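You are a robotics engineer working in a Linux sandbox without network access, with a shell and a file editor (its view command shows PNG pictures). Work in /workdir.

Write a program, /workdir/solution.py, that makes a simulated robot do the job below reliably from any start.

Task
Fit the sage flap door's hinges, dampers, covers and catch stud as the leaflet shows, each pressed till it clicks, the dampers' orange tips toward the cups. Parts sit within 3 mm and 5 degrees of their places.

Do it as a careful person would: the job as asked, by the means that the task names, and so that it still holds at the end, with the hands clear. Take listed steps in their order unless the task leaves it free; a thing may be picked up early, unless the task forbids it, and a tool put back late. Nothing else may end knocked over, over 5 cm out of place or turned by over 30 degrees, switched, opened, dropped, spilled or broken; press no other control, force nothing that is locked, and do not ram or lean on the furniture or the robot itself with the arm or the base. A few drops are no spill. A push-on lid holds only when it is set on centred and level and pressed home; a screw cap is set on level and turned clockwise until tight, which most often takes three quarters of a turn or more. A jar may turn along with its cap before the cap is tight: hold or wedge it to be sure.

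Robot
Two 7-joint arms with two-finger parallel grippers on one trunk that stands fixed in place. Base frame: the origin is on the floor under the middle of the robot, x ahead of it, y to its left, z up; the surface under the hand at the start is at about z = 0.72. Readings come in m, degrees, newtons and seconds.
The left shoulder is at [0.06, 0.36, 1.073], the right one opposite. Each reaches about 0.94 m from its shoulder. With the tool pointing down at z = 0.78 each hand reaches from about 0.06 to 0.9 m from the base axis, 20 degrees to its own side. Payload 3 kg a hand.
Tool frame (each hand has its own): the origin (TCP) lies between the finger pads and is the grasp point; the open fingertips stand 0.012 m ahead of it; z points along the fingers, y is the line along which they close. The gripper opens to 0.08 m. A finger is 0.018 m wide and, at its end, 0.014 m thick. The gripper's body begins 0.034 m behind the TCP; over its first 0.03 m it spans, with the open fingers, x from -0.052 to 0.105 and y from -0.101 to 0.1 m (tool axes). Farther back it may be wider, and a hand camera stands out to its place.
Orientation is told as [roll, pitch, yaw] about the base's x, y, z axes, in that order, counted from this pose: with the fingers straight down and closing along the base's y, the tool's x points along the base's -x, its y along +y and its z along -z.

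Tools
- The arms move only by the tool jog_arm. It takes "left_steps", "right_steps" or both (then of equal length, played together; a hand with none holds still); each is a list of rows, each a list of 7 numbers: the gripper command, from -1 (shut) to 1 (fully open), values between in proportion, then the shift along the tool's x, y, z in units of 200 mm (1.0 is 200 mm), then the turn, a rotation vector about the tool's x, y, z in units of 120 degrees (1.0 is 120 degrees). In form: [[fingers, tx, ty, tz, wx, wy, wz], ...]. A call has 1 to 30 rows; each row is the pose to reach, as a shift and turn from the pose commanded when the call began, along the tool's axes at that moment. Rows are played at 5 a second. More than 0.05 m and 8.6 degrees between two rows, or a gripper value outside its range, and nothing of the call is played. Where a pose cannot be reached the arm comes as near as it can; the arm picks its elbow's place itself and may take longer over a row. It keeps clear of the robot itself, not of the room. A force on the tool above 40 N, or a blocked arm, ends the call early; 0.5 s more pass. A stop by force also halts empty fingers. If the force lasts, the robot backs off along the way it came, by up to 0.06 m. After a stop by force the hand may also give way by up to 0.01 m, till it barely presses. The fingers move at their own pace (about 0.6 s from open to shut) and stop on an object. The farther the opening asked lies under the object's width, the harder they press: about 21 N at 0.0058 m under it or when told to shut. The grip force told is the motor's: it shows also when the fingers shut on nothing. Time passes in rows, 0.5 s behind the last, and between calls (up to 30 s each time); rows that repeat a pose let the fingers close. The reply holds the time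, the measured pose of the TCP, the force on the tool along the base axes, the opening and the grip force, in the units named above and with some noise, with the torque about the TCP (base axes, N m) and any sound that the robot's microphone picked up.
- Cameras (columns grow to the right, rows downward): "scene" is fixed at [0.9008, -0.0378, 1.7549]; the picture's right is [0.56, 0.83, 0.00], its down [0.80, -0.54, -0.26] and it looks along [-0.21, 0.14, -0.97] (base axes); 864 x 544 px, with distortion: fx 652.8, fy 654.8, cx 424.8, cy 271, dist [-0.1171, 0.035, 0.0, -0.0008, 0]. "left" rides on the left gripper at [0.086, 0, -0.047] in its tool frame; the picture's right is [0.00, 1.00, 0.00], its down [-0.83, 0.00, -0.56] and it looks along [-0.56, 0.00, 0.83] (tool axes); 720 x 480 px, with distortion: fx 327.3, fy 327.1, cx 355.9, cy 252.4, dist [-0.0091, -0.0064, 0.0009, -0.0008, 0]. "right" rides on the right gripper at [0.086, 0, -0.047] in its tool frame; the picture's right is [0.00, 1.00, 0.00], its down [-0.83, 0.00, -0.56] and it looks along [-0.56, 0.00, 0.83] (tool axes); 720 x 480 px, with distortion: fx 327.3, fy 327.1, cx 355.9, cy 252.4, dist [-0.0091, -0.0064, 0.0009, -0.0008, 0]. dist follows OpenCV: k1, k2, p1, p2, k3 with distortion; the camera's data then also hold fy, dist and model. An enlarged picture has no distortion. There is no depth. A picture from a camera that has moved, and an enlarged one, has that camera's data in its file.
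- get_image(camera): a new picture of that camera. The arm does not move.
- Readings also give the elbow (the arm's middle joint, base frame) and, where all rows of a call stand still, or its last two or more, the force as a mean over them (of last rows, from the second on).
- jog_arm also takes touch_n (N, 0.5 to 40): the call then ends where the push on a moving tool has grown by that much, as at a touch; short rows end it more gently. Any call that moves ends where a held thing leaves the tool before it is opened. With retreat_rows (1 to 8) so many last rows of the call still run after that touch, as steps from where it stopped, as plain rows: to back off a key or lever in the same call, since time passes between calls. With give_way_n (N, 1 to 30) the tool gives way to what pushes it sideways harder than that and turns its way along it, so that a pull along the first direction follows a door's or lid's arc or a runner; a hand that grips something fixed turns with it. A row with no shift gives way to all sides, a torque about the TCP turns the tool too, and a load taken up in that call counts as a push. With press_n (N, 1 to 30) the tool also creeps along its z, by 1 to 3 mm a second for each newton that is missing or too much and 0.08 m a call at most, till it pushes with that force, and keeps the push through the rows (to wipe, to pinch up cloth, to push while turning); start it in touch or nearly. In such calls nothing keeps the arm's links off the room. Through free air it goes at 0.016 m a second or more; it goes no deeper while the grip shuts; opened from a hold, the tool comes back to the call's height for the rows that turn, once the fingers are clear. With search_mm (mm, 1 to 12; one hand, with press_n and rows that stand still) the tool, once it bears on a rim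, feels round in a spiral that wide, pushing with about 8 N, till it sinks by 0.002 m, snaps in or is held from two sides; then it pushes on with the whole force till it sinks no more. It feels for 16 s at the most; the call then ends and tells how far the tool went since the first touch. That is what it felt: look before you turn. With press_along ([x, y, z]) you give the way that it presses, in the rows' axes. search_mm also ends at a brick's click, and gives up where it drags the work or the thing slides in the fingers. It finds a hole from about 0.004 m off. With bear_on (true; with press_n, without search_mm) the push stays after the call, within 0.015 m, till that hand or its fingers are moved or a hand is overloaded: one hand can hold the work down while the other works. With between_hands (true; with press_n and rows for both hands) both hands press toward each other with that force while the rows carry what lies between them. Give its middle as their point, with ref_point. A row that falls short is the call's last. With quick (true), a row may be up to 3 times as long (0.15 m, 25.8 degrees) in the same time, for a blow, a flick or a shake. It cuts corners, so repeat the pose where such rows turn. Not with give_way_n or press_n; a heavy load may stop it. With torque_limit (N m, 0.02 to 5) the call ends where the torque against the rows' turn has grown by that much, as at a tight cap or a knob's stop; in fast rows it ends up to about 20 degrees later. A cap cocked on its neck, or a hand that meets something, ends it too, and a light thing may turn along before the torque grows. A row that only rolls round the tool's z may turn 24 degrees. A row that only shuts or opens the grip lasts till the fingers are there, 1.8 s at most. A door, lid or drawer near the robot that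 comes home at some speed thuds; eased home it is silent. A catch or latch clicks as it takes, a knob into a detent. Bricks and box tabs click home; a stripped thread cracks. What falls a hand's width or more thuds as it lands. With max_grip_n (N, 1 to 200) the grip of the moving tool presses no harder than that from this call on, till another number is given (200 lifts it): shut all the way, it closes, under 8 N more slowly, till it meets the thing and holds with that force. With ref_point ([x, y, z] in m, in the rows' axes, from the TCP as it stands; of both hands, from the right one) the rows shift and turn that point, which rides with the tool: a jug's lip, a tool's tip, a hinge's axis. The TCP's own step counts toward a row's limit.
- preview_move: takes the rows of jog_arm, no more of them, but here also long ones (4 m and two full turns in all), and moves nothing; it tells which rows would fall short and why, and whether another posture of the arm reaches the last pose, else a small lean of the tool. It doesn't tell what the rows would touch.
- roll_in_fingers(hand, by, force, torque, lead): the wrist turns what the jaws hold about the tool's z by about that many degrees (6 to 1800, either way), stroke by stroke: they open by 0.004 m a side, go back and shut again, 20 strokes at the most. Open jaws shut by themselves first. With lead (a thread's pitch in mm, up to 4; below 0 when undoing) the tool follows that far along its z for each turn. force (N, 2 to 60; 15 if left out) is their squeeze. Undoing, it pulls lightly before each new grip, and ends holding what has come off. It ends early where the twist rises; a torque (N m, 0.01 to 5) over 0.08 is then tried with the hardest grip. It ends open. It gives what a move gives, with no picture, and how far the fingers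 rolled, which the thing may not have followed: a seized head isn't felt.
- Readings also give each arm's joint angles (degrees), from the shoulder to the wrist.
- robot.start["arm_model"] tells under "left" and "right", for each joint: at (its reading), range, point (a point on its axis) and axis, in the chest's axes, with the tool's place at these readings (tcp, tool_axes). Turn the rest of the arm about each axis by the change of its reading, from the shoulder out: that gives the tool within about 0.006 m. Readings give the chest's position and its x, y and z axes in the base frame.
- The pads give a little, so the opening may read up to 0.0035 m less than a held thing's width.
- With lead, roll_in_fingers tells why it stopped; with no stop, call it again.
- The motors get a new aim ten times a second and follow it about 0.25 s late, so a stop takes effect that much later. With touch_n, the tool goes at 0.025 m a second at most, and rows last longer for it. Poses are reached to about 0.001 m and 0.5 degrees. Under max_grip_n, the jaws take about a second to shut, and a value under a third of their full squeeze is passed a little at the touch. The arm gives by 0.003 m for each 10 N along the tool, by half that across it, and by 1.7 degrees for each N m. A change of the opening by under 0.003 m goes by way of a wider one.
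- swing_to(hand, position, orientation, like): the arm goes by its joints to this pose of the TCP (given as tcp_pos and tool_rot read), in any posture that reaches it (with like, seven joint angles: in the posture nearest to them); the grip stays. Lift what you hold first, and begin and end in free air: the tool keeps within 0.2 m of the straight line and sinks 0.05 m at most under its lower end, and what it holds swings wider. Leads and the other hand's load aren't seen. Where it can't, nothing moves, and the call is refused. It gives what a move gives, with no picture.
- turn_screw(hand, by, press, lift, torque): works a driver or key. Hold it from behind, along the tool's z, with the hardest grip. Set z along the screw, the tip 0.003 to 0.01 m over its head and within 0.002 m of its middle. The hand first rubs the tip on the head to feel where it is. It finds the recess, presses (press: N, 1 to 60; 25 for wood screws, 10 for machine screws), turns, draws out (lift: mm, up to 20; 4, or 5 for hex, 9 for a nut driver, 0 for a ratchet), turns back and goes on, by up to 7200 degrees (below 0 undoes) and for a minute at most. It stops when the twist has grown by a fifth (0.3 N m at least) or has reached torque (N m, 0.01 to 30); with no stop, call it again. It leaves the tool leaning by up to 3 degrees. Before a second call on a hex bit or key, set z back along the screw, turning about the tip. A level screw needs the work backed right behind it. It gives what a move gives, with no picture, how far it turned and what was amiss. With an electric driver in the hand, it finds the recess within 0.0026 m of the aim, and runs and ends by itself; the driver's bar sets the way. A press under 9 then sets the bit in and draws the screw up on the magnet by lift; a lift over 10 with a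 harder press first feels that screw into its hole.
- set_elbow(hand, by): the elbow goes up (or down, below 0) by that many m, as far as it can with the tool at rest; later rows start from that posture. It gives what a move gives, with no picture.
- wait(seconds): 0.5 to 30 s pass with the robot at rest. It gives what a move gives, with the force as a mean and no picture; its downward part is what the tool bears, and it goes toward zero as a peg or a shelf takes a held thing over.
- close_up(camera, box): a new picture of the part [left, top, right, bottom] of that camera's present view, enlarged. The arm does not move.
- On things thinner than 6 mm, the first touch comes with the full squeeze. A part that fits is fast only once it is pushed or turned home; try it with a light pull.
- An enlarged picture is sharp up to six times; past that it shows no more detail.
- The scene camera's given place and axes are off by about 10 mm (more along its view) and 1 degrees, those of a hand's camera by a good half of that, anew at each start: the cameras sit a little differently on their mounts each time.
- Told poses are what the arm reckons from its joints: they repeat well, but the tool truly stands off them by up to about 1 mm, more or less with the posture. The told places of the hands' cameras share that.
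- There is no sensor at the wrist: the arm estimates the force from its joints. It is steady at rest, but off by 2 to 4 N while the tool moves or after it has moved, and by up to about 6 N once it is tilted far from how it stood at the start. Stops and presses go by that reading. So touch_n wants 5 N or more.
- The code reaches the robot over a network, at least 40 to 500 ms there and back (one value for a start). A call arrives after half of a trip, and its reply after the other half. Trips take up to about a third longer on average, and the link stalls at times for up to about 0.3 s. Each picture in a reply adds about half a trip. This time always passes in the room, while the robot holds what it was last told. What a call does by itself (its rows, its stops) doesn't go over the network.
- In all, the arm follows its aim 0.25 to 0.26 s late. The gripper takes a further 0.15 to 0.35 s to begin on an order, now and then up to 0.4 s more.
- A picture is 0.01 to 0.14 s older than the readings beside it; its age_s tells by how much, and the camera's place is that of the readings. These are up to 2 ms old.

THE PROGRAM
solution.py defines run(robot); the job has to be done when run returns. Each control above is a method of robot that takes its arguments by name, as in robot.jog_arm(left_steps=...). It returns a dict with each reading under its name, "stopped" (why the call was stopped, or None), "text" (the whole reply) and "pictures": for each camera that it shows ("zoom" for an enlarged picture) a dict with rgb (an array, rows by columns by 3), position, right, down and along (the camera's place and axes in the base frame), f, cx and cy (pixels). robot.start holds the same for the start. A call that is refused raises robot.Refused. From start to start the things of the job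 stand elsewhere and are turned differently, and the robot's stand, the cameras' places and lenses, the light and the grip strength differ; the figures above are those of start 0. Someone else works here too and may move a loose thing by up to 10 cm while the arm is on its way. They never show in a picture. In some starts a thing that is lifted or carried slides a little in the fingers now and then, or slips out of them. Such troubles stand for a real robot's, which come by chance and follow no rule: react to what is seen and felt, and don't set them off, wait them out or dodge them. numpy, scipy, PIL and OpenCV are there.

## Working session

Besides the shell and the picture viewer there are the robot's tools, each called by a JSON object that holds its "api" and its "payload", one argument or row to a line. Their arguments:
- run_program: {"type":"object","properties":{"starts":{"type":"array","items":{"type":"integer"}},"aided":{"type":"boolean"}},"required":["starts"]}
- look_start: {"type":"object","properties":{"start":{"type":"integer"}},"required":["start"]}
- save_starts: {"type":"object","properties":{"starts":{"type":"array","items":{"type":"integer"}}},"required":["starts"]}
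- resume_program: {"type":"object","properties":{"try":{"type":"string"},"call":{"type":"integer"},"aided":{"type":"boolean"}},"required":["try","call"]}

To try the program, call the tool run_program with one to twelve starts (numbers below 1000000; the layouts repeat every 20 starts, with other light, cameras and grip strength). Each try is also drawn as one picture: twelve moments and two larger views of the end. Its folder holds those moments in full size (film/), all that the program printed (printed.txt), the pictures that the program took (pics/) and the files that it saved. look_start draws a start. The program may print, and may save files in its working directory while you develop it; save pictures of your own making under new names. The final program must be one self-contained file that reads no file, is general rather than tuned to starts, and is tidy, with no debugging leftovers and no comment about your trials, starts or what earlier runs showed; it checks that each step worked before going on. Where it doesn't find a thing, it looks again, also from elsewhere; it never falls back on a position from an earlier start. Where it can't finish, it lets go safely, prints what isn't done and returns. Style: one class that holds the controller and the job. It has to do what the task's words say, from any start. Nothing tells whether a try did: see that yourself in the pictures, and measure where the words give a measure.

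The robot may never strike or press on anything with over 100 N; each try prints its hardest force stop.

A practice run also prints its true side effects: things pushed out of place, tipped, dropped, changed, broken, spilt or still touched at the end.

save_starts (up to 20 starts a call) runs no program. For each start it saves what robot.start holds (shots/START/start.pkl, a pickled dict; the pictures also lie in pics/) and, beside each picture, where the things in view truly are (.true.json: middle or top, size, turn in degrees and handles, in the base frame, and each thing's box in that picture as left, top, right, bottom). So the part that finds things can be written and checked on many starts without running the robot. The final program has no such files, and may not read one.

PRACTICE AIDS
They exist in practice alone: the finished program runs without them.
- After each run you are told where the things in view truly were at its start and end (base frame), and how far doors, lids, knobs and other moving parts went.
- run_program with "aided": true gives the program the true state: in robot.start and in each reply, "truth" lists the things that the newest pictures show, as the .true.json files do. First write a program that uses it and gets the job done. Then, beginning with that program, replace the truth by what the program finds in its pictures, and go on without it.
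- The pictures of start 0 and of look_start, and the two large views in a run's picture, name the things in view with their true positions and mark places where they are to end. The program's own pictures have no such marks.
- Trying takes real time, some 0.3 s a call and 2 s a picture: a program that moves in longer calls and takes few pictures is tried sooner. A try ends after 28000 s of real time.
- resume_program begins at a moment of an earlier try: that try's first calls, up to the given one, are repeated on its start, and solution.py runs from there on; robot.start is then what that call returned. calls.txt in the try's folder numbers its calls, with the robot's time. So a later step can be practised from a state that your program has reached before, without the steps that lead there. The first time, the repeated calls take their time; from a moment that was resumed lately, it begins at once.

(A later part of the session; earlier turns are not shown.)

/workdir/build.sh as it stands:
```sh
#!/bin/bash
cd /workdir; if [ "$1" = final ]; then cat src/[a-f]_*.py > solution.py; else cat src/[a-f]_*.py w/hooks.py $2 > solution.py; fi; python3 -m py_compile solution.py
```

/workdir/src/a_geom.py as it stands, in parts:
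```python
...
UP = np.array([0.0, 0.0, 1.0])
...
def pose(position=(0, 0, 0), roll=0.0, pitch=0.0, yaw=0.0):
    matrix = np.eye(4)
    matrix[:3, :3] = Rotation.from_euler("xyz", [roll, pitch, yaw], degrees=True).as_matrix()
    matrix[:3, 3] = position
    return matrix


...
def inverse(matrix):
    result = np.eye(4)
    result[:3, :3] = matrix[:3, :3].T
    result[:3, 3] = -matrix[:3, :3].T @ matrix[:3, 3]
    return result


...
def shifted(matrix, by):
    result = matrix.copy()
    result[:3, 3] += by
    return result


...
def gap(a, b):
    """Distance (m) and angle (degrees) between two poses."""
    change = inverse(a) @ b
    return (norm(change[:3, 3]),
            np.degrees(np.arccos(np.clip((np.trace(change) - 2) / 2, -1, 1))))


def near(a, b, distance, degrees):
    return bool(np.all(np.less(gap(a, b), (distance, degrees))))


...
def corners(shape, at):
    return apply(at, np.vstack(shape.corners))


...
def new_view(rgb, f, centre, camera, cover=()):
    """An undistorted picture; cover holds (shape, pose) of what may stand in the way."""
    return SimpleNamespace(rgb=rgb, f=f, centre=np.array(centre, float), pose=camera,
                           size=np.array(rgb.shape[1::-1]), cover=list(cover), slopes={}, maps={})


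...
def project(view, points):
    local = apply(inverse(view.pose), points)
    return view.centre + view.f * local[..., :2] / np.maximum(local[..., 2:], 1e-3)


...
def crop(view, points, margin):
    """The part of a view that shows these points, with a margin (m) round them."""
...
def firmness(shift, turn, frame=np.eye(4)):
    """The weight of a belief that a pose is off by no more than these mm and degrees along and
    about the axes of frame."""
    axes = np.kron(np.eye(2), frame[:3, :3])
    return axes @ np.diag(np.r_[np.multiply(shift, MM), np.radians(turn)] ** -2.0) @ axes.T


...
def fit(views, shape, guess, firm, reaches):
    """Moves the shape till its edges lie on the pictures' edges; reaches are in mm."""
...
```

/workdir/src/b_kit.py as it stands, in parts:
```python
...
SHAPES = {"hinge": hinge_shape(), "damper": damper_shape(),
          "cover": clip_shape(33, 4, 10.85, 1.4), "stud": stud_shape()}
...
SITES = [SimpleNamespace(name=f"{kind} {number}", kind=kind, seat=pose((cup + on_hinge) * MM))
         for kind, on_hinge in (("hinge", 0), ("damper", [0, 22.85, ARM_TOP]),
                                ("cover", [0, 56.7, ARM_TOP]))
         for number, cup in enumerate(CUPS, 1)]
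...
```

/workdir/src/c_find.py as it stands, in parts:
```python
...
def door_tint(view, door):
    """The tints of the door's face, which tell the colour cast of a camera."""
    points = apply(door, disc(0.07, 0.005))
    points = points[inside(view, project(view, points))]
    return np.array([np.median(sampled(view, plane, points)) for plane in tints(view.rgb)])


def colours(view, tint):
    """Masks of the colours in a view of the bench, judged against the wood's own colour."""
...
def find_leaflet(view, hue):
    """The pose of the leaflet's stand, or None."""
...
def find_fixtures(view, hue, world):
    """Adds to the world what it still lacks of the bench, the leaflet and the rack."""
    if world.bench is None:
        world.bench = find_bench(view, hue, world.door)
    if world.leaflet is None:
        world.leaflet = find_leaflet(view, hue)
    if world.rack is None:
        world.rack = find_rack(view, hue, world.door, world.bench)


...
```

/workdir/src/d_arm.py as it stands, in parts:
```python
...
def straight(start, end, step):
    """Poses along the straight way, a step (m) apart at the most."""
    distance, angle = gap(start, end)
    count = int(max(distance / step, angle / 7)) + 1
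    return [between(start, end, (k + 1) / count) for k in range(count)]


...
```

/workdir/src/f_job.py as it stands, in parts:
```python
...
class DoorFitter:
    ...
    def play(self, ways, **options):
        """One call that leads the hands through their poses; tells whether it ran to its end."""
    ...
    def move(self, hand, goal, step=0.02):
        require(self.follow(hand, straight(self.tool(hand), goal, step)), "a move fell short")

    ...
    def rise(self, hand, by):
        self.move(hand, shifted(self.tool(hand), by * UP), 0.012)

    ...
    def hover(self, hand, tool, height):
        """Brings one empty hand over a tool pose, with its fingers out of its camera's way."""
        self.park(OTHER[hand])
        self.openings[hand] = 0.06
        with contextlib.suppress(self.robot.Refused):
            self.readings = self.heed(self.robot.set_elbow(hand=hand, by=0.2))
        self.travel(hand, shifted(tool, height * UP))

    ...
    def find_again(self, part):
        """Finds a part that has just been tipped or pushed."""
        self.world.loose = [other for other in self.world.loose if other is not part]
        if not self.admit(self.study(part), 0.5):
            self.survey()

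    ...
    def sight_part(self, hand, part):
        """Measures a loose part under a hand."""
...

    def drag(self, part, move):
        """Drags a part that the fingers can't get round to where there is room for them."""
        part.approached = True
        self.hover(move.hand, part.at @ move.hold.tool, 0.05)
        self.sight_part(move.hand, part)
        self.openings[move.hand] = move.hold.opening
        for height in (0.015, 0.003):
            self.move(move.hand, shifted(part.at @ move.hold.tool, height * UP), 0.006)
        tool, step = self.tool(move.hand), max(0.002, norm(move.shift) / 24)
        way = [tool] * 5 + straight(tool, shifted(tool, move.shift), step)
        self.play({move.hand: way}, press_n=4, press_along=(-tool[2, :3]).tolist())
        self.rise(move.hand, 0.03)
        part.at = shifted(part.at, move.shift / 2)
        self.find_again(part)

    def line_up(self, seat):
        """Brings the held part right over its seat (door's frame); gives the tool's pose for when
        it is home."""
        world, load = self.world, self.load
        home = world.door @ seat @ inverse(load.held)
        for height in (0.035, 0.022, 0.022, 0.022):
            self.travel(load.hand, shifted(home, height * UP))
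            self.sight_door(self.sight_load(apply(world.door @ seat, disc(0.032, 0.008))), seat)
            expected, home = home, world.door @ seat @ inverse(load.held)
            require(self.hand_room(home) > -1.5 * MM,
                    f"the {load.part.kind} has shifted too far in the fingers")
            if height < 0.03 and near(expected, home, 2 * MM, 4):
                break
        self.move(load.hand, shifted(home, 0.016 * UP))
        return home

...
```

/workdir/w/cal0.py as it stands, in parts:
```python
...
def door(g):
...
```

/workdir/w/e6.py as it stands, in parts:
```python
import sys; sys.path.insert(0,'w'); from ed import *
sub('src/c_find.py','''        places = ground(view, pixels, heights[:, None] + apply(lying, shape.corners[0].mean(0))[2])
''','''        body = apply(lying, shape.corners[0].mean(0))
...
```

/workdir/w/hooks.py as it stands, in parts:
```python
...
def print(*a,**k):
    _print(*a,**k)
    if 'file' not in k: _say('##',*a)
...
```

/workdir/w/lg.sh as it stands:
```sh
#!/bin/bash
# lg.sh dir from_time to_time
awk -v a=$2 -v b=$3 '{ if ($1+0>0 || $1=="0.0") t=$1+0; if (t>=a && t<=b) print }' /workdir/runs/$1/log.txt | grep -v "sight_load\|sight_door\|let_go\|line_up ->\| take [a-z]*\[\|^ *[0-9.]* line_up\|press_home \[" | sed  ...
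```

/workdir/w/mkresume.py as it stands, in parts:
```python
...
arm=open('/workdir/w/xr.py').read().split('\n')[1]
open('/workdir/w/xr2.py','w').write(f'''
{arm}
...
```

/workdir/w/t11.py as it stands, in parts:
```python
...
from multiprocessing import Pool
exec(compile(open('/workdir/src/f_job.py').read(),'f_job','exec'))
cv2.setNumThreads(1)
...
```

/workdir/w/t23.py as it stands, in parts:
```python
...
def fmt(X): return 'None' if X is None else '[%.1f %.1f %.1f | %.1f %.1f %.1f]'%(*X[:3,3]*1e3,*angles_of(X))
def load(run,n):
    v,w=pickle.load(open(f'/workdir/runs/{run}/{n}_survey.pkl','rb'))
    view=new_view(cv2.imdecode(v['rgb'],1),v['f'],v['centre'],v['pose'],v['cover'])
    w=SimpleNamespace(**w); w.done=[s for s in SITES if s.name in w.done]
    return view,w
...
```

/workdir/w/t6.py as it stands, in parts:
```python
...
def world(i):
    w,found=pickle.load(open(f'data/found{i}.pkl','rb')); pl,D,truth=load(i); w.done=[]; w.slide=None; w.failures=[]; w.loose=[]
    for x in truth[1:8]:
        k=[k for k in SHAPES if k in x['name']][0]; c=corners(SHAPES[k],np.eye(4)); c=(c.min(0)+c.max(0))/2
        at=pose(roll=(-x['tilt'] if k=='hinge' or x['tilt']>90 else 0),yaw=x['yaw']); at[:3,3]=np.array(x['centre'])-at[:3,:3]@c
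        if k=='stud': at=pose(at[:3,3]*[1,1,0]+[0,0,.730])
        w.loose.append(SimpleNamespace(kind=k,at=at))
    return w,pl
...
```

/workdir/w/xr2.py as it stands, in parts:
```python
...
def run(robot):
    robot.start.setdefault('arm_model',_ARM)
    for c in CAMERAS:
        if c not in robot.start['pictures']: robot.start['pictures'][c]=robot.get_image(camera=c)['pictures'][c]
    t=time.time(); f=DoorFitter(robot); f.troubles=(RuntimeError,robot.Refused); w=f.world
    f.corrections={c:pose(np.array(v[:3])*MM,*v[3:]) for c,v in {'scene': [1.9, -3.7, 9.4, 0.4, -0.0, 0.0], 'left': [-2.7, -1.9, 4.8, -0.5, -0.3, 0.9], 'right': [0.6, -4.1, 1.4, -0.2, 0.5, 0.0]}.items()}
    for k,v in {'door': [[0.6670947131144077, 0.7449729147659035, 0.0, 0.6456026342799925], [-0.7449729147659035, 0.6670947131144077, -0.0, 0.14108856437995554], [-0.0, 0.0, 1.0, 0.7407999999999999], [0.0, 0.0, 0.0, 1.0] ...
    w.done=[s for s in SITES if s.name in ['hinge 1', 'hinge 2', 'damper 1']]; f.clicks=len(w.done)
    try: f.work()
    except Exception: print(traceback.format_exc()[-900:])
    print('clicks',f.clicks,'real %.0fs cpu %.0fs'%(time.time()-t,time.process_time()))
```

View /workdir/w/a.png

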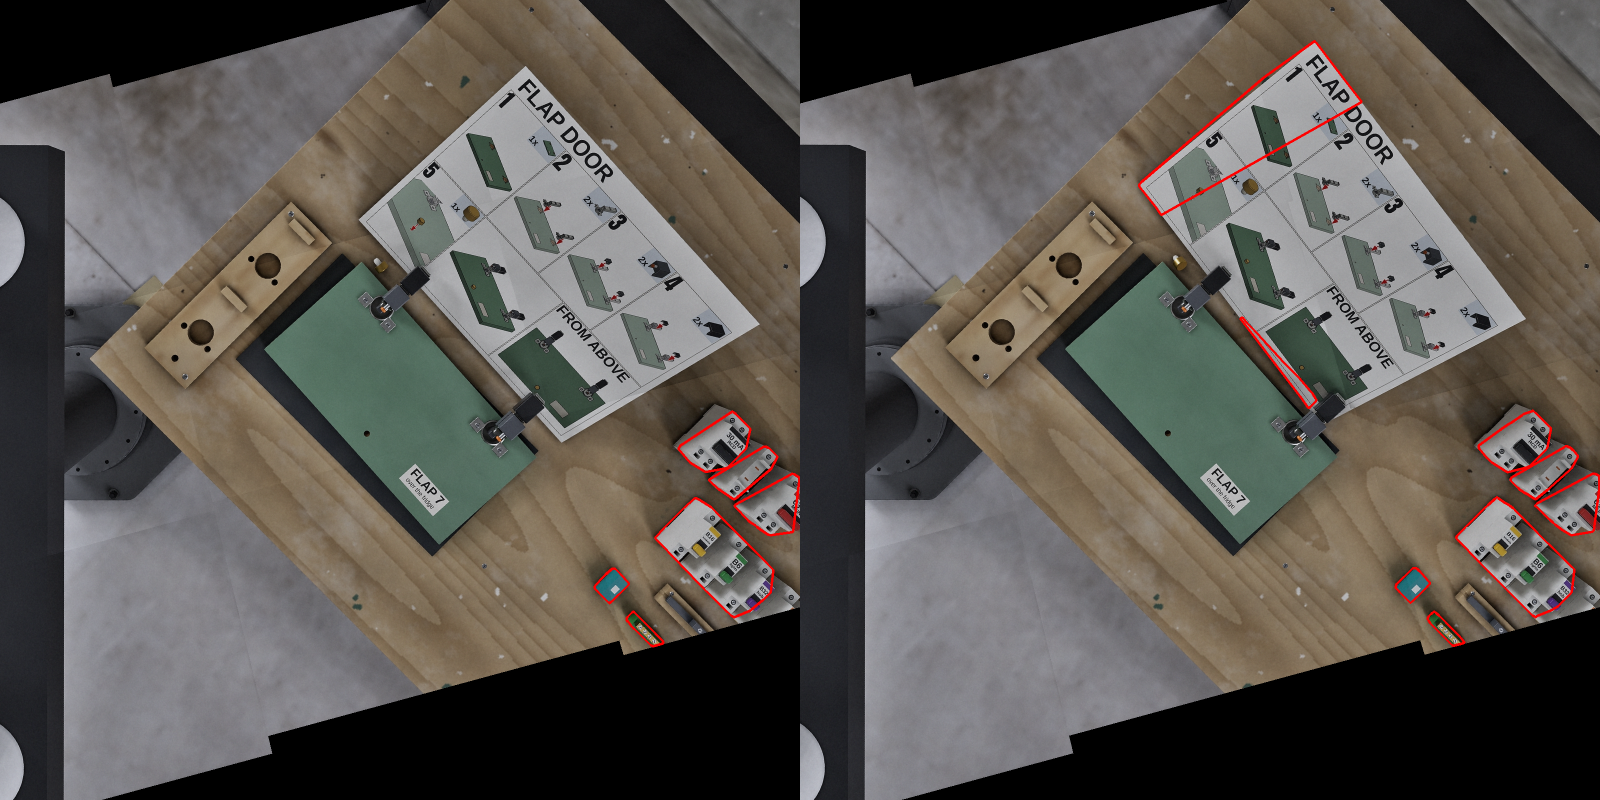

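```bash
cd /workdir; for f in $(grep -l " drag " runs/*/log.txt); do echo "== $f"; grep -A14 " drag " $f | grep -E " drag |press_n': 4|study ->|seen " | cut -c1-150 | tr -s ' '; done | head -90
```

```text
== runs/019_start85/log.txt
 422.2 drag damper[349.1 61.0 729.1 | 0.5 0.3 71.4]
 451.1 play left 17 {'press_n': 4} left [ 0.1 -0.5 -3.6] 0.2deg z 755.1 F [1.3, 3.8, 6.5] w 0.0042
== runs/019_start87/log.txt
 296.2 drag hinge[533.7 257.4 738.2 | -0.7 0.3 -44.5]
 296.2 drag hinge[533.7 257.4 738.2 | -0.7 0.4 -44.5]
 296.2 drag hinge[533.7 257.4 738.2 | -0.8 0.3 -44.5]
 296.2 drag hinge[533.7 257.4 738.2 | -0.8 0.3 -44.5]
 296.2 drag hinge[533.7 257.4 738.2 | -0.8 0.3 -44.5]
 296.2 drag hinge[533.7 257.5 738.2 | -0.5 0.4 -44.5]
 296.2 drag hinge[533.7 257.4 738.1 | -0.5 0.4 -44.5]
 296.2 drag hinge[533.7 257.4 738.2 | -0.7 0.3 -44.5]
 296.2 drag hinge[533.7 257.4 738.2 | -0.7 0.3 -44.5]
 296.2 drag hinge[533.7 257.4 738.2 | -1.0 0.3 -44.5]
 296.2 drag hinge[533.7 257.4 738.1 | -0.9 0.3 -44.5]
 296.2 drag hinge[533.7 257.4 738.2 | -0.6 0.3 -44.5]
 296.2 drag hinge[533.7 257.4 738.2 | -1.1 0.3 -44.5]
 296.2 drag hinge[533.7 257.4 738.2 | -0.6 0.3 -44.5]
== runs/019_start89/log.txt
 143.1 drag hinge[430.3 105.5 738.2 | -0.5 0.4 -89.8]
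 157.2 drag hinge[430.3 105.7 738.2 | -0.3 0.7 -89.9]
 157.2 drag hinge[430.3 105.6 738.2 | -0.0 0.8 -89.9]
 157.2 drag hinge[430.3 105.6 738.2 | -0.5 0.7 -89.8]
 157.2 drag hinge[430.3 105.6 738.2 | -0.4 0.7 -89.8]
 157.2 drag hinge[430.3 105.6 738.2 | -0.2 0.7 -89.8]
 157.2 drag hinge[430.3 105.5 738.2 | -0.2 0.7 -89.7]
 157.2 drag hinge[430.3 105.6 738.2 | -0.4 0.7 -89.8]
 157.2 drag hinge[430.3 105.6 738.2 | -0.5 0.7 -89.8]
 157.2 drag hinge[430.3 105.6 738.2 | -0.3 0.7 -89.8]
 157.2 drag hinge[430.3 105.6 738.2 | -0.4 0.7 -89.8]
 157.2 drag hinge[430.3 105.5 738.2 | -0.2 0.7 -89.7]
 157.2 drag hinge[430.3 105.6 738.2 | -0.3 0.7 -89.8]
 157.2 drag hinge[430.3 105.5 738.2 | -0.5 0.7 -89.8]
== runs/020_start110/log.txt
 311.8 drag stud[513.7 -158.5 730.0 | 90.3 0.1 -122.2]
 335.5 play right 20 {'press_n': 4} left [ 0.1 -0.6 1. ] 0.3deg z 754.4 F [-1.8, 2.5, 3.2] w 0.004
== runs/020_start111/log.txt
 996.9 drag hinge[533.5 60.2 737.1 | -20.0 -0.6 -67.6]
== runs/024_start149/log.txt
1048.1 drag cover[581.1 -720.4 726.6 | -30.3 -88.8 -149.3]
1066.8 seen hinge[429.8 105.0 738.1 | -0.3 -1.8 -90.2] 0.47
1066.8 seen hinge[566.7 161.7 732.5 | -2.0 0.4 -171.7] 0.46
1066.8 seen damper[472.9 -228.6 749.5 | -0.0 -1.6 -97.4] 0.56
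1099.7 study -> True
1099.7 seen damper[528.1 -21.3 749.8 | -0.5 0.0 -156.7] 0.48
1099.7 drag stud[418.8 -163.3 729.0 | 92.3 2.2 142.1]
1115.9 play right 22 {'press_n': 4} left [ 0.3 0. -7.6] 0.0deg z 745.7 F [-0.2, 0.8, 0.8] w 0.004
1126.6 study -> True
1126.6 drag cover[581.1 -720.4 726.6 | -30.3 -88.8 -149.3]
1138.8 seen hinge[429.8 105.0 738.4 | -0.4 -1.9 -90.2] 0.47
1138.8 seen hinge[566.7 161.7 732.5 | -2.0 0.5 -171.7] 0.46
1138.8 seen damper[472.9 -228.6 749.5 | 0.0 -1.4 -97.3] 0.56
1138.8 seen damper[528.1 -21.3 749.8 | -0.4 0.1 -156.5] 0.51
1138.8 seen stud[410.5 -164.4 727.4 | 57.5 -0.7 151.8] 0.49
1138.8 seen cover[579.6 -720.4 726.5 | -37.7 -87.4 -141.6] 0.44
1138.8 seen cover[586.5 -289.9 751.7 | -0.4 -3.1 120.9] 0.43
1138.8 drag cover[581.1 -720.4 726.6 | -30.3 -88.8 -149.3]
1138.8 seen hinge[429.8 105.0 738.1 | -0.2 -1.7 -90.2] 0.47
1138.8 seen hinge[566.7 161.7 732.5 | -2.0 0.6 -171.7] 0.46
1138.8 seen damper[472.9 -228.6 749.5 | 0.1 -1.5 -97.3] 0.56
1138.8 seen stud[410.7 -164.4 728.0 | 56.7 -0.4 153.8] 0.49
1138.8 seen damper[528.1 -21.3 749.8 | -0.5 0.0 -156.6] 0.49
1138.8 seen cover[579.7 -720.5 726.5 | -33.2 -87.5 -146.1] 0.44
1138.8 seen cover[590.2 -290.3 745.8 | 159.7 42.7 108.3] 0.41
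1138.8 drag cover[581.1 -720.4 726.6 | -30.3 -88.8 -149.3]
1138.8 seen hinge[429.8 105.0 738.1 | -0.2 -1.8 -90.2] 0.47
1138.8 seen hinge[566.7 161.7 732.6 | -2.0 0.7 -171.7] 0.46
1138.8 seen damper[472.9 -228.6 749.5 | 0.0 -1.5 -97.3] 0.55
1138.8 seen damper[528.1 -21.4 749.5 | 0.2 0.1 -156.8] 0.50
1138.8 seen stud[410.6 -164.4 727.4 | 57.6 -0.7 151.8] 0.49
1138.8 seen cover[586.5 -289.9 751.7 | 0.5 3.2 -59.1] 0.44
1138.8 seen cover[579.7 -720.4 726.5 | -40.9 -87.8 -138.2] 0.44
1138.8 drag cover[588.9 -291.1 745.9 | 159.9 40.4 109.4]
1138.8 seen hinge[429.8 105.0 738.1 | -0.4 -1.8 -90.2] 0.47
1138.8 seen hinge[566.7 161.7 732.5 | -2.0 0.6 -171.7] 0.46
1138.8 seen damper[472.9 -228.6 749.5 | 0.1 -1.4 -97.3] 0.56
1138.8 seen stud[410.7 -164.4 728.0 | 56.7 -0.4 153.8] 0.49
1138.8 seen damper[528.1 -21.3 749.8 | -0.5 -0.1 -156.7] 0.48
1138.8 seen cover[586.5 -289.9 751.7 | -0.5 -3.1 120.8] 0.48
1138.8 seen cover[579.6 -720.4 726.5 | -44.4 -87.6 -134.8] 0.44
1138.8 drag cover[588.9 -291.1 745.9 | 159.9 40.4 109.4]
1138.8 seen hinge[429.8 105.0 738.1 | -0.1 -1.8 -90.2] 0.47
1138.8 seen hinge[566.7 161.7 732.5 | -2.0 0.4 -171.7] 0.46
1138.8 seen damper[472.9 -228.6 749.5 | -0.0 -1.5 -97.2] 0.56
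1138.8 seen damper[528.2 -21.4 749.6 | 0.2 0.2 -156.7] 0.50
1138.8 seen stud[410.6 -164.4 728.0 | 56.6 -0.3 153.9] 0.49
1138.8 seen cover[579.6 -720.4 726.5 | -36.2 -87.6 -143.0] 0.44
1138.8 seen cover[586.5 -289.9 751.7 | 0.5 3.1 -59.1] 0.43
1138.8 drag cover[581.1 -720.4 726.6 | -30.3 -88.8 -149.3]
1138.8 seen hinge[429.8 105.0 738.1 | -0.2 -1.8 -90.2] 0.47
```

```bash
cd /workdir; export OMP_NUM_THREADS=1 OPENBLAS_NUM_THREADS=1; python3 - <<'E'
import sys; sys.path.insert(0,'w'); from ed import *
cut('src/f_job.py','    def drag(self, part, move):','    def line_up(self, seat):','''    def drag(self, part, move):
        """Drags a part that the fingers can't get round to where there is room for them. The drag
        ends early where the fingers sink, as they do when the part tips or gets away."""
        hand, part.approached = move.hand, True
        self.hover(hand, part.at @ move.hold.tool, 0.05)
        self.sight_part(hand, part)
        self.openings[hand] = move.hold.opening
        for height in (0.015, 0.003):
            self.move(hand, shifted(part.at @ move.hold.tool, height * UP), 0.006)
        tool, legs = self.tool(hand), int(norm(move.shift) / 0.012) + 1
        pressing = dict(press_n=4, press_along=(-tool[2, :3]).tolist())
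        self.play({hand: [tool] * 6}, **pressing)
        floor, leg = self.tool(hand)[2, 3] - 0.004, move.shift / legs
        for _ in range(legs):
            tool = self.tool(hand)
            if tool[2, 3] > floor:
                self.play({hand: straight(tool, shifted(tool, leg), 0.003)}, **pressing)
                part.at = shifted(part.at, 0.8 * leg)
        self.rise(hand, 0.03)
        self.find_again(part)

''')
sub('src/c_find.py','''    """Adds to the world what it still lacks of the bench, the leaflet and the rack."""
''','''    """Adds to the world what it still lacks of the bench and the rack, and the leaflet's stand,
    which is loose, as it stands now."""
''')
sub('src/c_find.py','''    if world.leaflet is None:
        world.leaflet = find_leaflet(view, hue)
''','''    leaflet = find_leaflet(view, hue)
    world.leaflet = world.leaflet if leaflet is None else leaflet
''')
E
cat > w/t30.py <<'E'
from t23 import *
import time,glob
for f in sorted(glob.glob('/workdir/runs/04[5678]_*/*_survey.pkl')):
    run,n=f.split('/')[-2],f.split('/')[-1][:4]
    v,w=load(run,n)
    if w.leaflet is None: continue
    s=0.5; c=new_view(cv2.resize(v.rgb,None,fx=s,fy=s,interpolation=cv2.INTER_AREA),v.f*s,v.centre*s-0.25,v.pose,v.cover)
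    t=time.time(); l=find_leaflet(c,colours(c,door_tint(v,w.door)))
    print(run,n,'cam z %.2f'%v.pose[2,3],None if l is None else '%.1fmm %.1fdeg'%(gap(l,w.leaflet)[0]*1e3,gap(l,w.leaflet)[1]),'%.1fs'%(time.time()-t))
E
cd w; python3 t30.py | awk '{printf "%s | ", $0; if (NR%3==0) print ""}' | sed 's/_start/ /g'
```

```text
045 242 o028 cam z 2.08 0.0mm 0.0deg 0.4s | 045 242 o034 cam z 2.08 0.0mm 0.0deg 0.3s | 045 242 o052 cam z 2.08 0.0mm 0.0deg 0.3s | 
045 242 o069 cam z 2.08 0.0mm 0.0deg 0.2s | 045 251 o028 cam z 1.76 0.1mm 0.0deg 0.2s | 045 251 o046 cam z 1.76 0.1mm 0.1deg 0.3s | 
045 251 o074 cam z 1.76 0.1mm 0.1deg 0.3s | 045 255 o028 cam z 2.11 0.1mm 0.0deg 0.4s | 045 255 o067 cam z 2.11 0.0mm 0.0deg 0.3s | 
045 259 o028 cam z 2.19 0.0mm 0.0deg 0.3s | 045 260 o028 cam z 1.74 0.0mm 0.0deg 0.2s | 045 260 o040 cam z 1.74 0.1mm 0.0deg 0.2s | 
045 262 o028 cam z 1.73 0.0mm 0.0deg 0.2s | 045 262 o034 cam z 1.73 0.0mm 0.0deg 0.3s | 045 262 o084 cam z 1.73 0.0mm 0.0deg 0.2s | 
045 265 o028 cam z 1.88 0.0mm 0.0deg 0.2s | 045 265 o034 cam z 1.88 0.1mm 0.0deg 0.3s | 045 265 o077 cam z 1.88 0.1mm 0.0deg 0.3s | 
045 271 o032 cam z 1.77 0.0mm 0.0deg 0.2s | 045 271 o050 cam z 1.77 0.1mm 0.0deg 0.3s | 045 271 o060 cam z 1.77 0.1mm 0.0deg 0.3s | 
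046 261 o028 cam z 1.79 0.0mm 0.0deg 0.2s | 046 261 o056 cam z 1.79 0.0mm 0.0deg 0.3s | 046 261 o084 cam z 1.79 0.1mm 0.0deg 0.3s | 
046 261 o090 cam z 1.79 0.0mm 0.0deg 0.2s | 046 261 o109 cam z 1.79 None 0.2s | 046 261 o144 cam z 1.79 0.0mm 0.0deg 0.2s | 
046 263 o028 cam z 1.81 0.0mm 0.0deg 0.2s | 046 263 o056 cam z 1.81 0.0mm 0.0deg 0.2s | 046 263 o060 cam z 1.81 0.0mm 0.0deg 0.2s | 
046 263 o061 cam z 1.81 0.0mm 0.0deg 0.2s | 046 263 o062 cam z 1.27 None 0.2s | 046 263 o063 cam z 1.28 None 0.2s | 
046 263 o085 cam z 1.81 0.0mm 0.0deg 0.2s | 046 263 o117 cam z 1.81 0.0mm 0.0deg 0.2s | 046 263 o134 cam z 1.81 0.0mm 0.0deg 0.2s | 
046 263 o136 cam z 1.81 0.0mm 0.0deg 0.2s | 046 263 o138 cam z 1.81 0.0mm 0.0deg 0.2s | 046 263 o140 cam z 1.81 0.0mm 0.0deg 0.2s | 
046 263 o142 cam z 1.81 0.0mm 0.0deg 0.2s | 046 263 o144 cam z 1.81 0.0mm 0.0deg 0.2s | 046 263 o146 cam z 1.81 0.0mm 0.0deg 0.2s | 
046 266 o028 cam z 2.15 0.0mm 0.0deg 0.2s | 046 266 o056 cam z 2.15 0.0mm 0.0deg 0.2s | 046 266 o088 cam z 2.15 0.0mm 0.0deg 0.2s | 
046 266 o094 cam z 2.15 0.0mm 0.0deg 0.2s | 046 266 o134 cam z 2.15 0.0mm 0.0deg 0.2s | 046 268 o028 cam z 1.77 0.1mm 0.0deg 0.2s | 
046 268 o054 cam z 1.77 0.1mm 0.0deg 0.3s | 046 268 o055 cam z 1.77 0.1mm 0.0deg 0.2s | 046 268 o060 cam z 1.27 282.1mm 136.0deg 0.2s | 
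046 268 o061 cam z 1.28 None 0.2s | 046 268 o074 cam z 1.77 0.1mm 0.0deg 0.2s | 046 268 o075 cam z 1.77 0.1mm 0.0deg 0.2s | 
046 268 o076 cam z 1.28 275.1mm 136.5deg 0.2s | 046 268 o077 cam z 1.28 None 0.2s | 046 268 o079 cam z 1.77 0.1mm 0.0deg 0.2s | 
046 268 o080 cam z 1.77 0.1mm 0.0deg 0.2s | 046 268 o081 cam z 1.28 282.9mm 136.3deg 0.3s | 046 268 o082 cam z 1.28 None 0.1s | 
046 268 o084 cam z 1.77 0.1mm 0.0deg 0.2s | 046 268 o085 cam z 1.77 0.1mm 0.0deg 0.2s | 046 268 o086 cam z 1.28 282.7mm 136.4deg 0.2s | 
046 268 o087 cam z 1.28 None 0.1s | 046 268 o089 cam z 1.77 0.1mm 0.0deg 0.2s | 046 268 o090 cam z 1.77 0.1mm 0.0deg 0.2s | 
046 268 o091 cam z 1.27 281.2mm 136.4deg 0.2s | 046 268 o092 cam z 1.28 None 0.1s | 046 268 o094 cam z 1.77 0.1mm 0.0deg 0.2s | 
046 268 o095 cam z 1.77 0.1mm 0.0deg 0.2s | 046 268 o096 cam z 1.28 283.6mm 136.1deg 0.2s | 046 268 o097 cam z 1.28 None 0.2s | 
046 268 o099 cam z 1.77 0.1mm 0.0deg 0.2s | 046 268 o100 cam z 1.77 0.1mm 0.0deg 0.2s | 046 268 o101 cam z 1.28 282.3mm 136.2deg 0.2s | 
046 268 o102 cam z 1.28 None 0.2s | 046 270 o028 cam z 1.78 0.1mm 0.0deg 0.2s | 046 270 o089 cam z 1.78 0.1mm 0.0deg 0.2s | 
046 270 o095 cam z 1.78 0.0mm 0.0deg 0.3s | 046 270 o112 cam z 1.78 0.1mm 0.0deg 0.3s | 046 272 o028 cam z 1.80 0.0mm 0.0deg 0.3s | 
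046 272 o034 cam z 1.80 0.0mm 0.0deg 0.3s | 046 272 o062 cam z 1.80 0.0mm 0.0deg 0.3s | 046 272 o094 cam z 1.80 0.0mm 0.0deg 0.3s | 
046 272 o122 cam z 1.80 0.0mm 0.0deg 0.3s | 046 274 o028 cam z 1.77 0.1mm 0.0deg 0.2s | 046 274 o045 cam z 1.77 0.0mm 0.0deg 0.3s | 
046 274 o051 cam z 1.77 0.1mm 0.0deg 0.2s | 046 274 o068 cam z 1.77 0.0mm 0.0deg 0.2s | 046 274 o103 cam z 1.77 None 0.2s | 
046 274 o114 cam z 1.77 0.1mm 0.0deg 0.2s | 046 274 o122 cam z 1.77 0.1mm 0.0deg 0.2s | 046 274 o141 cam z 1.77 0.1mm 0.0deg 0.2s | 
046 274 o154 cam z 1.28 None 0.3s | 046 274 o171 cam z 1.28 None 0.1s | 046 274 o177 cam z 1.77 0.1mm 0.0deg 0.3s | 
046 274 o196 cam z 1.77 0.1mm 0.0deg 0.2s | 046 274 o201 cam z 1.28 None 0.2s | 046 274 o218 cam z 1.28 None 0.1s | 
046 274 o236 cam z 1.77 0.1mm 0.0deg 0.2s | 046 274 o241 cam z 1.77 0.1mm 0.0deg 0.2s | 046 274 o268 cam z 1.77 0.1mm 0.0deg 0.2s | 
046 274 o289 cam z 1.77 0.1mm 0.0deg 0.2s | 046 274 o290 cam z 1.28 None 0.2s | 046 274 o297 cam z 1.28 None 0.1s | 
046 274 o339 cam z 1.77 0.0mm 0.0deg 0.2s | 046 277 o028 cam z 1.84 0.1mm 0.0deg 0.2s | 046 277 o056 cam z 1.84 0.0mm 0.0deg 0.2s | 
046 277 o090 cam z 1.84 0.1mm 0.0deg 0.2s | 046 277 o118 cam z 1.84 0.0mm 0.0deg 0.2s | 047 268 o010 cam z 1.77 0.3mm 0.0deg 0.3s | 
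047 268 o018 cam z 1.77 0.2mm 0.0deg 0.2s | 047 268 o022 cam z 1.27 280.4mm 136.2deg 0.3s | 047 268 o025 cam z 1.28 None 0.1s | 
047 268 o044 cam z 1.77 0.2mm 0.0deg 0.3s | 047 268 o054 cam z 1.77 0.2mm 0.0deg 0.2s | 047 268 o062 cam z 1.77 0.2mm 0.0deg 0.2s | 
047 268 o064 cam z 1.77 0.2mm 0.0deg 0.2s | 047 268 o066 cam z 1.77 0.2mm 0.0deg 0.2s | 047 268 o068 cam z 1.77 0.2mm 0.0deg 0.3s | 
047 268 o070 cam z 1.77 0.2mm 0.0deg 0.2s | 047 268 o072 cam z 1.77 0.2mm 0.0deg 0.2s | 048 268 o012 cam z 1.77 0.3mm 0.0deg 0.2s | 
048 268 o024 cam z 1.77 3.5mm 0.6deg 0.3s | 048 268 o069 cam z 1.77 3.5mm 0.6deg 0.2s | 048 268 o079 cam z 1.77 58.0mm 5.7deg 0.2s | 
048 268 o081 cam z 1.77 58.0mm 5.7deg 0.3s | 048 268 o083 cam z 1.77 58.0mm 5.7deg 0.2s | 048 268 o085 cam z 1.77 58.0mm 5.7deg 0.3s | 
048 268 o087 cam z 1.77 58.0mm 5.7deg 0.3s | 048 268 o089 cam z 1.77 58.0mm 5.7deg 0.2s | 048 268 o091 cam z 1.77 58.0mm 5.7deg 0.2s | 
```

```bash
cd /workdir; export OMP_NUM_THREADS=1 OPENBLAS_NUM_THREADS=1; python3 - <<'E'
import sys; sys.path.insert(0,'w'); from ed import *
sub('src/c_find.py','''    world.leaflet = world.leaflet if leaflet is None else leaflet
''','''    if leaflet is not None and (world.leaflet is None or near(leaflet, world.leaflet, 0.12, 25)):
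        world.leaflet = leaflet
''')
s=open('/workdir/w/xr2.py').read()
s=s.replace("['hinge 1', 'hinge 2', 'damper 1']","['hinge 1', 'hinge 2', 'damper 1', 'damper 2', 'cover 1', 'cover 2']")
open('/workdir/w/xr2.py','w').write(s)
E
./build.sh dev w/xr2.py; awk '$2>1094 && $2<1106' runs/048_start268/calls.txt
```

```text
545 1094.9 s jog_arm
546 1096.5 s jog_arm
547 1098.4 s jog_arm
548 1100.0 s jog_arm
549 1102.4 s jog_arm
550 1104.5 s jog_arm
551 1105.5 s swing_to
552 1105.5 s close_up
553 1105.6 s close_up
554 1105.7 s close_up
555 1105.8 s close_up
556 1105.9 s close_up
```

{"api": "resume_program", "payload": {
  "try": "048_start268",
  "call": 551
}}

```text
start 268: the program ran to its end; ended at 1370 s after 150 calls; force stops 0; side effects: none; picture: runs/049_start268/film.png
truly, at the start (base frame, m): sage flap door middle [0.646, 0.141, 0.731], turned -48.0 degrees; press-in hinge middle [0.393, 0.259, 0.746], turned -45.0 degrees; soft-close damper middle [0.455, 0.131, 0.731], turned 109.0 degrees; arm cover middle [0.391, 0.119, 0.727], turned -128.0 degrees; press-in hinge middle [0.485, 0.351, 0.746], turned -45.0 degrees; soft-close damper middle [0.29, 0.181, 0.731], turned -171.0 degrees; arm cover middle [0.497, 0.072, 0.727], turned -6.0 degrees; catch stud middle [0.576, 0.424, 0.73], turned -126.0 degrees; flap door leaflet middle [0.841, 0.34, 0.794], turned -47.0 degrees
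truly, at the end (base frame, m): sage flap door middle [0.646, 0.14, 0.731], turned -48.0 degrees; press-in hinge middle [0.643, 0.292, 0.749], turned -48.0 degrees; soft-close damper middle [0.785, 0.111, 0.77], turned -49.0 degrees; arm cover middle [0.813, 0.136, 0.763], turned 132.0 degrees; press-in hinge middle [0.797, 0.121, 0.749], turned -48.0 degrees; soft-close damper middle [0.633, 0.283, 0.768], turned -48.0 degrees; arm cover middle [0.662, 0.31, 0.762], turned -48.0 degrees; catch stud middle [0.6, 0.099, 0.741], turned -48.0 degrees
All parts are fitted.
clicks 7 real 273s cpu 46s
```

```bash
cd /workdir; w/lg.sh 049_start268 1100 1400 190 | grep -v " fit o" | head -110
```

```text
1107.4 survey
1107.4 seen stud[576.1 413.1 729.9 | 92.8 -0.0 1.5] 0.60
1107.4 study stud[576.1 413.1 729.9 | 92.8 -0.0 1.5]
1122.2 study -> stud[576.5 414.1 728.1 | 88.0 0.0 -0.0]
1122.2 admit stud[576.5 414.1 728.1 | 88.0 0.0 -0.0] 0.5000
1122.2 admit -> True
1122.2 parts o007_survey 6s door [645.4 140.9 740.8 | 0.0 0.0 -48.2] clutter 6 loose 1
1122.2 drag stud[576.5 414.1 728.1 | 88.0 0.0 -0.0] .
1138.8 sight_part left stud[576.5 414.1 728.1 | 88.0 0.0 -0.0]
1144.4 play left 6 {'press_n': 4} left [ 0.8 0.3 -2.5] 0.0deg z 750.1 F [-0.81, 2.43, 2.77] w 0.0035
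1145.8 play left 4 {'press_n': 4} left [ 0.3 -1.3 1.7] 0.2deg z 751.8 F [-0.1, 1.7, 5.4] w 0.0035
1147.2 play left 4 {'press_n': 4} left [-0.3 0.2 0.8] 0.1deg z 752.6 F [-0.1, -0.5, 4.2] w 0.0038
1148.5 find_again stud[563.3 427.7 728.3 | 88.1 0.0 -0.5]
1148.5 study stud[563.3 427.7 728.3 | 88.1 0.0 -0.5]
1156.2 study -> stud[567.2 421.5 728.8 | 59.9 0.0 -27.1]
1156.2 admit stud[567.2 421.5 728.8 | 59.9 0.0 -27.1] 0.5000
1156.2 admit -> True
1156.2 set_aside stud[567.2 421.5 728.8 | 59.9 0.0 -27.1]
1156.2 approach stud[567.2 421.5 728.8 | 59.9 0.0 -27.1] 
1170.5 sight_part left stud[567.2 421.5 728.8 | 59.9 0.0 -27.1]
1170.5 approach -> left cost 2.0 grasp [0.0 8.4 12.6 | -0.0 50.0 90.0] open 30
1175.3 play left 9 {'touch_n': 8} left [ 0.4 -0.5 -0.1] 0.2deg z 741.1 F [-1.6, 1.5, -1.3] w 0.0299
1176.8 play left 3 {} left [-0.1 0. 0.1] 0.0deg z 741.2 F [-1.45, 1.46, -1.02] w 0.0168
1178.2 put_down [557.2 243.1 749.1 | 59.6 0.0 -48.2]
1179.4 play left 3 {} left [-0.1 0. 0.5] 0.0deg z 793.2 F [-1.1, -0.5, -2.2] w 0.0168
1181.1 held [-5.8 1.5 15.9 | -128.0 -0.0 -90.0]
1184.2 play left 5 {'touch_n': 6} left [-0.1 -0.7 1.8] 0.3deg z 763.9 F [-0.9, 0.3, 1.0] w 0.0168
1187.5 find_again stud[557.2 243.1 749.1 | 59.6 0.0 -48.2]
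1187.5 study stud[557.2 243.1 749.1 | 59.6 0.0 -48.2]
1197.1 study -> stud[555.0 236.7 751.0 | 92.9 0.0 -47.5]
1197.1 admit stud[555.0 236.7 751.0 | 92.9 0.0 -47.5] 0.5000
1197.1 admit -> True
1197.1 set_aside stud[555.0 236.7 751.0 | 92.9 0.0 -47.5]
1197.1 approach stud[555.0 236.7 751.0 | 92.9 0.0 -47.5] 
1207.8 sight_part left stud[555.0 236.7 751.0 | 92.9 0.0 -47.5]
1207.8 approach -> left cost 2.5 grasp [0.0 6.9 1.5 | -180.0 60.0 -90.0] open 30
1212.2 play left 9 {'touch_n': 8} left [ 0.6 0.7 -0.4] 0.2deg z 757.0 F [0.2, 2.5, -2.8] w 0.0296
1213.8 play left 3 {} left [-0.1 0. -0.1] 0.0deg z 756.9 F [0.22, 2.77, -2.54] w 0.0168
1215.2 put_down [546.4 233.5 755.4 | 147.9 0.0 -48.2]
1218.5 held [-3.9 1.5 5.3 | -61.6 -0.0 -90.0]
1221.8 play left 4 {'touch_n': 6} left [-0.1 -0.3 1.1] 0.5deg z 757.2 F [-1.3, -1.8, -0.7] w 0.0168 TOUCH
1224.9 find_again stud[546.4 233.5 755.4 | 147.9 0.0 -48.2]
1224.9 study stud[546.4 233.5 755.4 | 147.9 0.0 -48.2]
1235.3 study -> stud[543.3 227.5 750.3 | 179.9 -0.0 0.0]
1235.3 admit stud[543.3 227.5 750.3 | 179.9 -0.0 0.0] 0.5000
1235.3 admit -> True
1235.3 set_aside stud[543.3 227.5 750.3 | 179.9 -0.0 0.0]
1235.3 approach stud[543.3 227.5 750.3 | 179.9 -0.0 0.0] 
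1242.5 sight_part left stud[543.3 227.5 750.3 | 179.9 -0.0 0.0]
1242.5 approach -> left cost -0.2 grasp [0.0 0.0 -13.0 | 180.0 0.0 180.0] open 20
1247.1 play left 9 {'touch_n': 8} left [ 0. -0.5 -0. ] 0.2deg z 764.7 F [-0.2, 2.0, -2.0] w 0.02
1248.8 play left 3 {} left [ 0. 0.1 -0.1] 0.0deg z 764.6 F [0.2, 2.42, -2.56] w 0.0067
1250.2 hand_over
1268.4 held [0.1 1.4 13.0 | -0.2 -0.3 0.0]
1281.1 play right 3 {} left [ 0.2 -0.1 0.2] 0.4deg z 917.8 F [-0.32, 2.56, 0.68] w 0.0171
1281.1 back_off left
1290.8 unwind left [-23, -29, -37, 145, -20, 60, -1]
1294.0 parked left [-24, -29, -36, 145, -19, 60, -1] [-0.045, 0.3669, 1.382]
1294.0 hand_over -> right cost 1.2 grasp [0.0 0.0 16.0 | 0.0 0.0 90.0] open 30
1294.0 put_down [521.9 211.6 749.8 | 0.0 0.0 -48.2]
1302.2 held [1.5 0.6 15.4 | -180.0 -0.4 -90.1]
1305.3 play right 5 {'touch_n': 6} left [-0.4 0.1 0.9] 0.1deg z 764.1 F [-0.9, 0.6, 1.3] w 0.0171
1308.4 fit_part stud[521.9 211.6 749.8 | 0.0 0.0 -48.2] stud
1308.4 approach stud[521.9 211.6 749.8 | 0.0 0.0 -48.2] 
1320.5 unwind right [-23, -29, -37, 145, -20, 60, -1]
1326.8 parked right [-24, -28, -36, 145, -20, 60, -1] [-0.044, -0.3679, 1.3821]
1335.0 sight_part left stud[521.9 211.6 749.8 | 0.0 0.0 -48.2]
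1338.9 sight_part left stud[522.2 213.3 749.8 | -0.0 0.0 -0.0]
1338.9 approach -> left cost -0.1 grasp [0.0 0.0 16.0 | 0.0 0.0 30.0] open 30
1343.1 play left 9 {'touch_n': 8} left [-0.1 -0.1 -0.2] 0.3deg z 765.4 F [-0.7, 2.3, -1.2] w 0.0299
1344.6 play left 3 {} left [0.1 0. 0.1] 0.0deg z 765.5 F [-0.41, 2.35, -1.14] w 0.0168
 [0.59787156 0.06665175 
1347.8 held [0.0 1.5 15.9 | 179.6 -0.6 -150.2]
 [0.59782576 0.06807761 
1351.5 held [0.0 1.6 15.8 | 179.6 -0.7 -150.2]
1354.4 press_home left [600.0 99.8 756.4 | -180.0 1.1 -138.5]
1356.4 play left 5 {'touch_n': 7} left [-0.4 -0.2 1.7] 0.3deg z 756.1 F [-1.2, 1.6, -2.0] w 0.0168 heard: snap TOUCH
1357.2 press_home -> True
1360.3 confirm left stud
1360.3 confirm -> True
1369.2 unwind left [-23, -29, -37, 145, -20, 60, -1]
1370.2 parked left [-24, -29, -36, 145, -20, 60, -1] [-0.046, 0.367, 1.3819]
1370.2 parked right [-24, -29, -36, 145, -20, 60, -1] [-0.0449, -0.3669, 1.3819]
1370.2 ## All parts are fitted.
1370.2 ## clicks 7 real 273s cpu 46s
```

View /workdir/runs/049_start268/film.png

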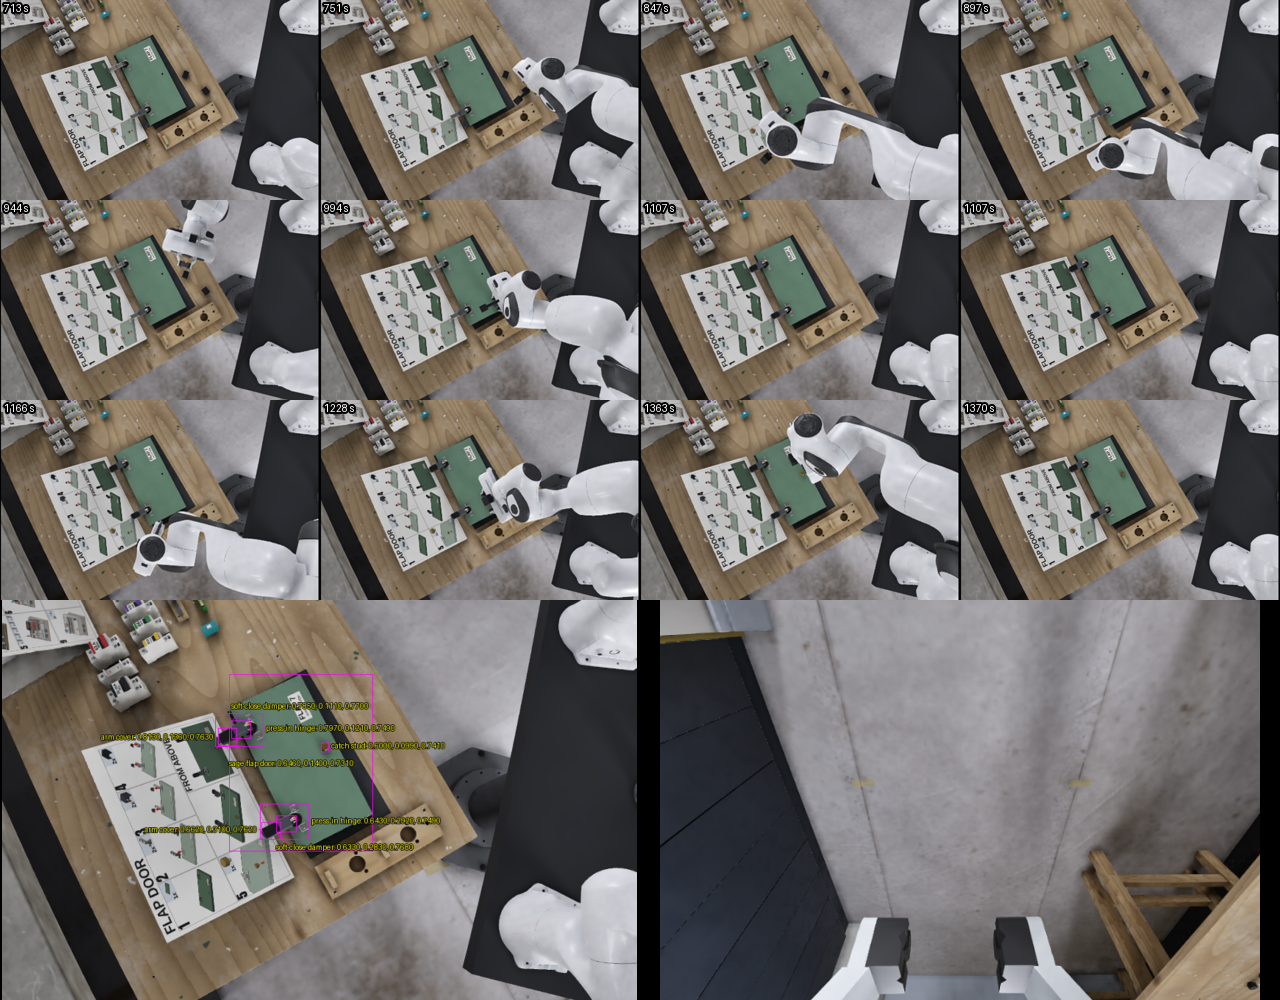

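```bash
cd /workdir/w; export OMP_NUM_THREADS=1 OPENBLAS_NUM_THREADS=1; cat > t31.py <<'E'
from t23 import *
ims=[]
for run,n in (('048_start268','o069'),('049_start268','o007')):
    v,w=load(run,n)
    site=[s for s in SITES if s.name=='cover 2'][0]
    at=fit([crop(v,corners(SHAPES['cover'],w.door@site.seat),0.02)],SHAPES['cover'],w.door@site.seat,firmness((3,3,0.5),(2,2,4)),(4,3,2,1.4,1))
    print(run,fmt(inverse(w.door@site.seat)@at))
    p=project(v,(w.door@site.seat)[:3,3]).astype(int); ims.append(cv2.resize(v.rgb[p[1]-70:p[1]+110,p[0]-110:p[0]+70,::-1],None,fx=4,fy=4,interpolation=cv2.INTER_CUBIC))
cv2.imwrite('a.png',np.hstack(ims))
E
python3 t31.py
```

```text
048_start268 [-0.2 1.9 0.0 | -0.3 -0.8 -0.6]
049_start268 [0.3 -3.1 0.0 | -0.6 -1.0 1.2]
```

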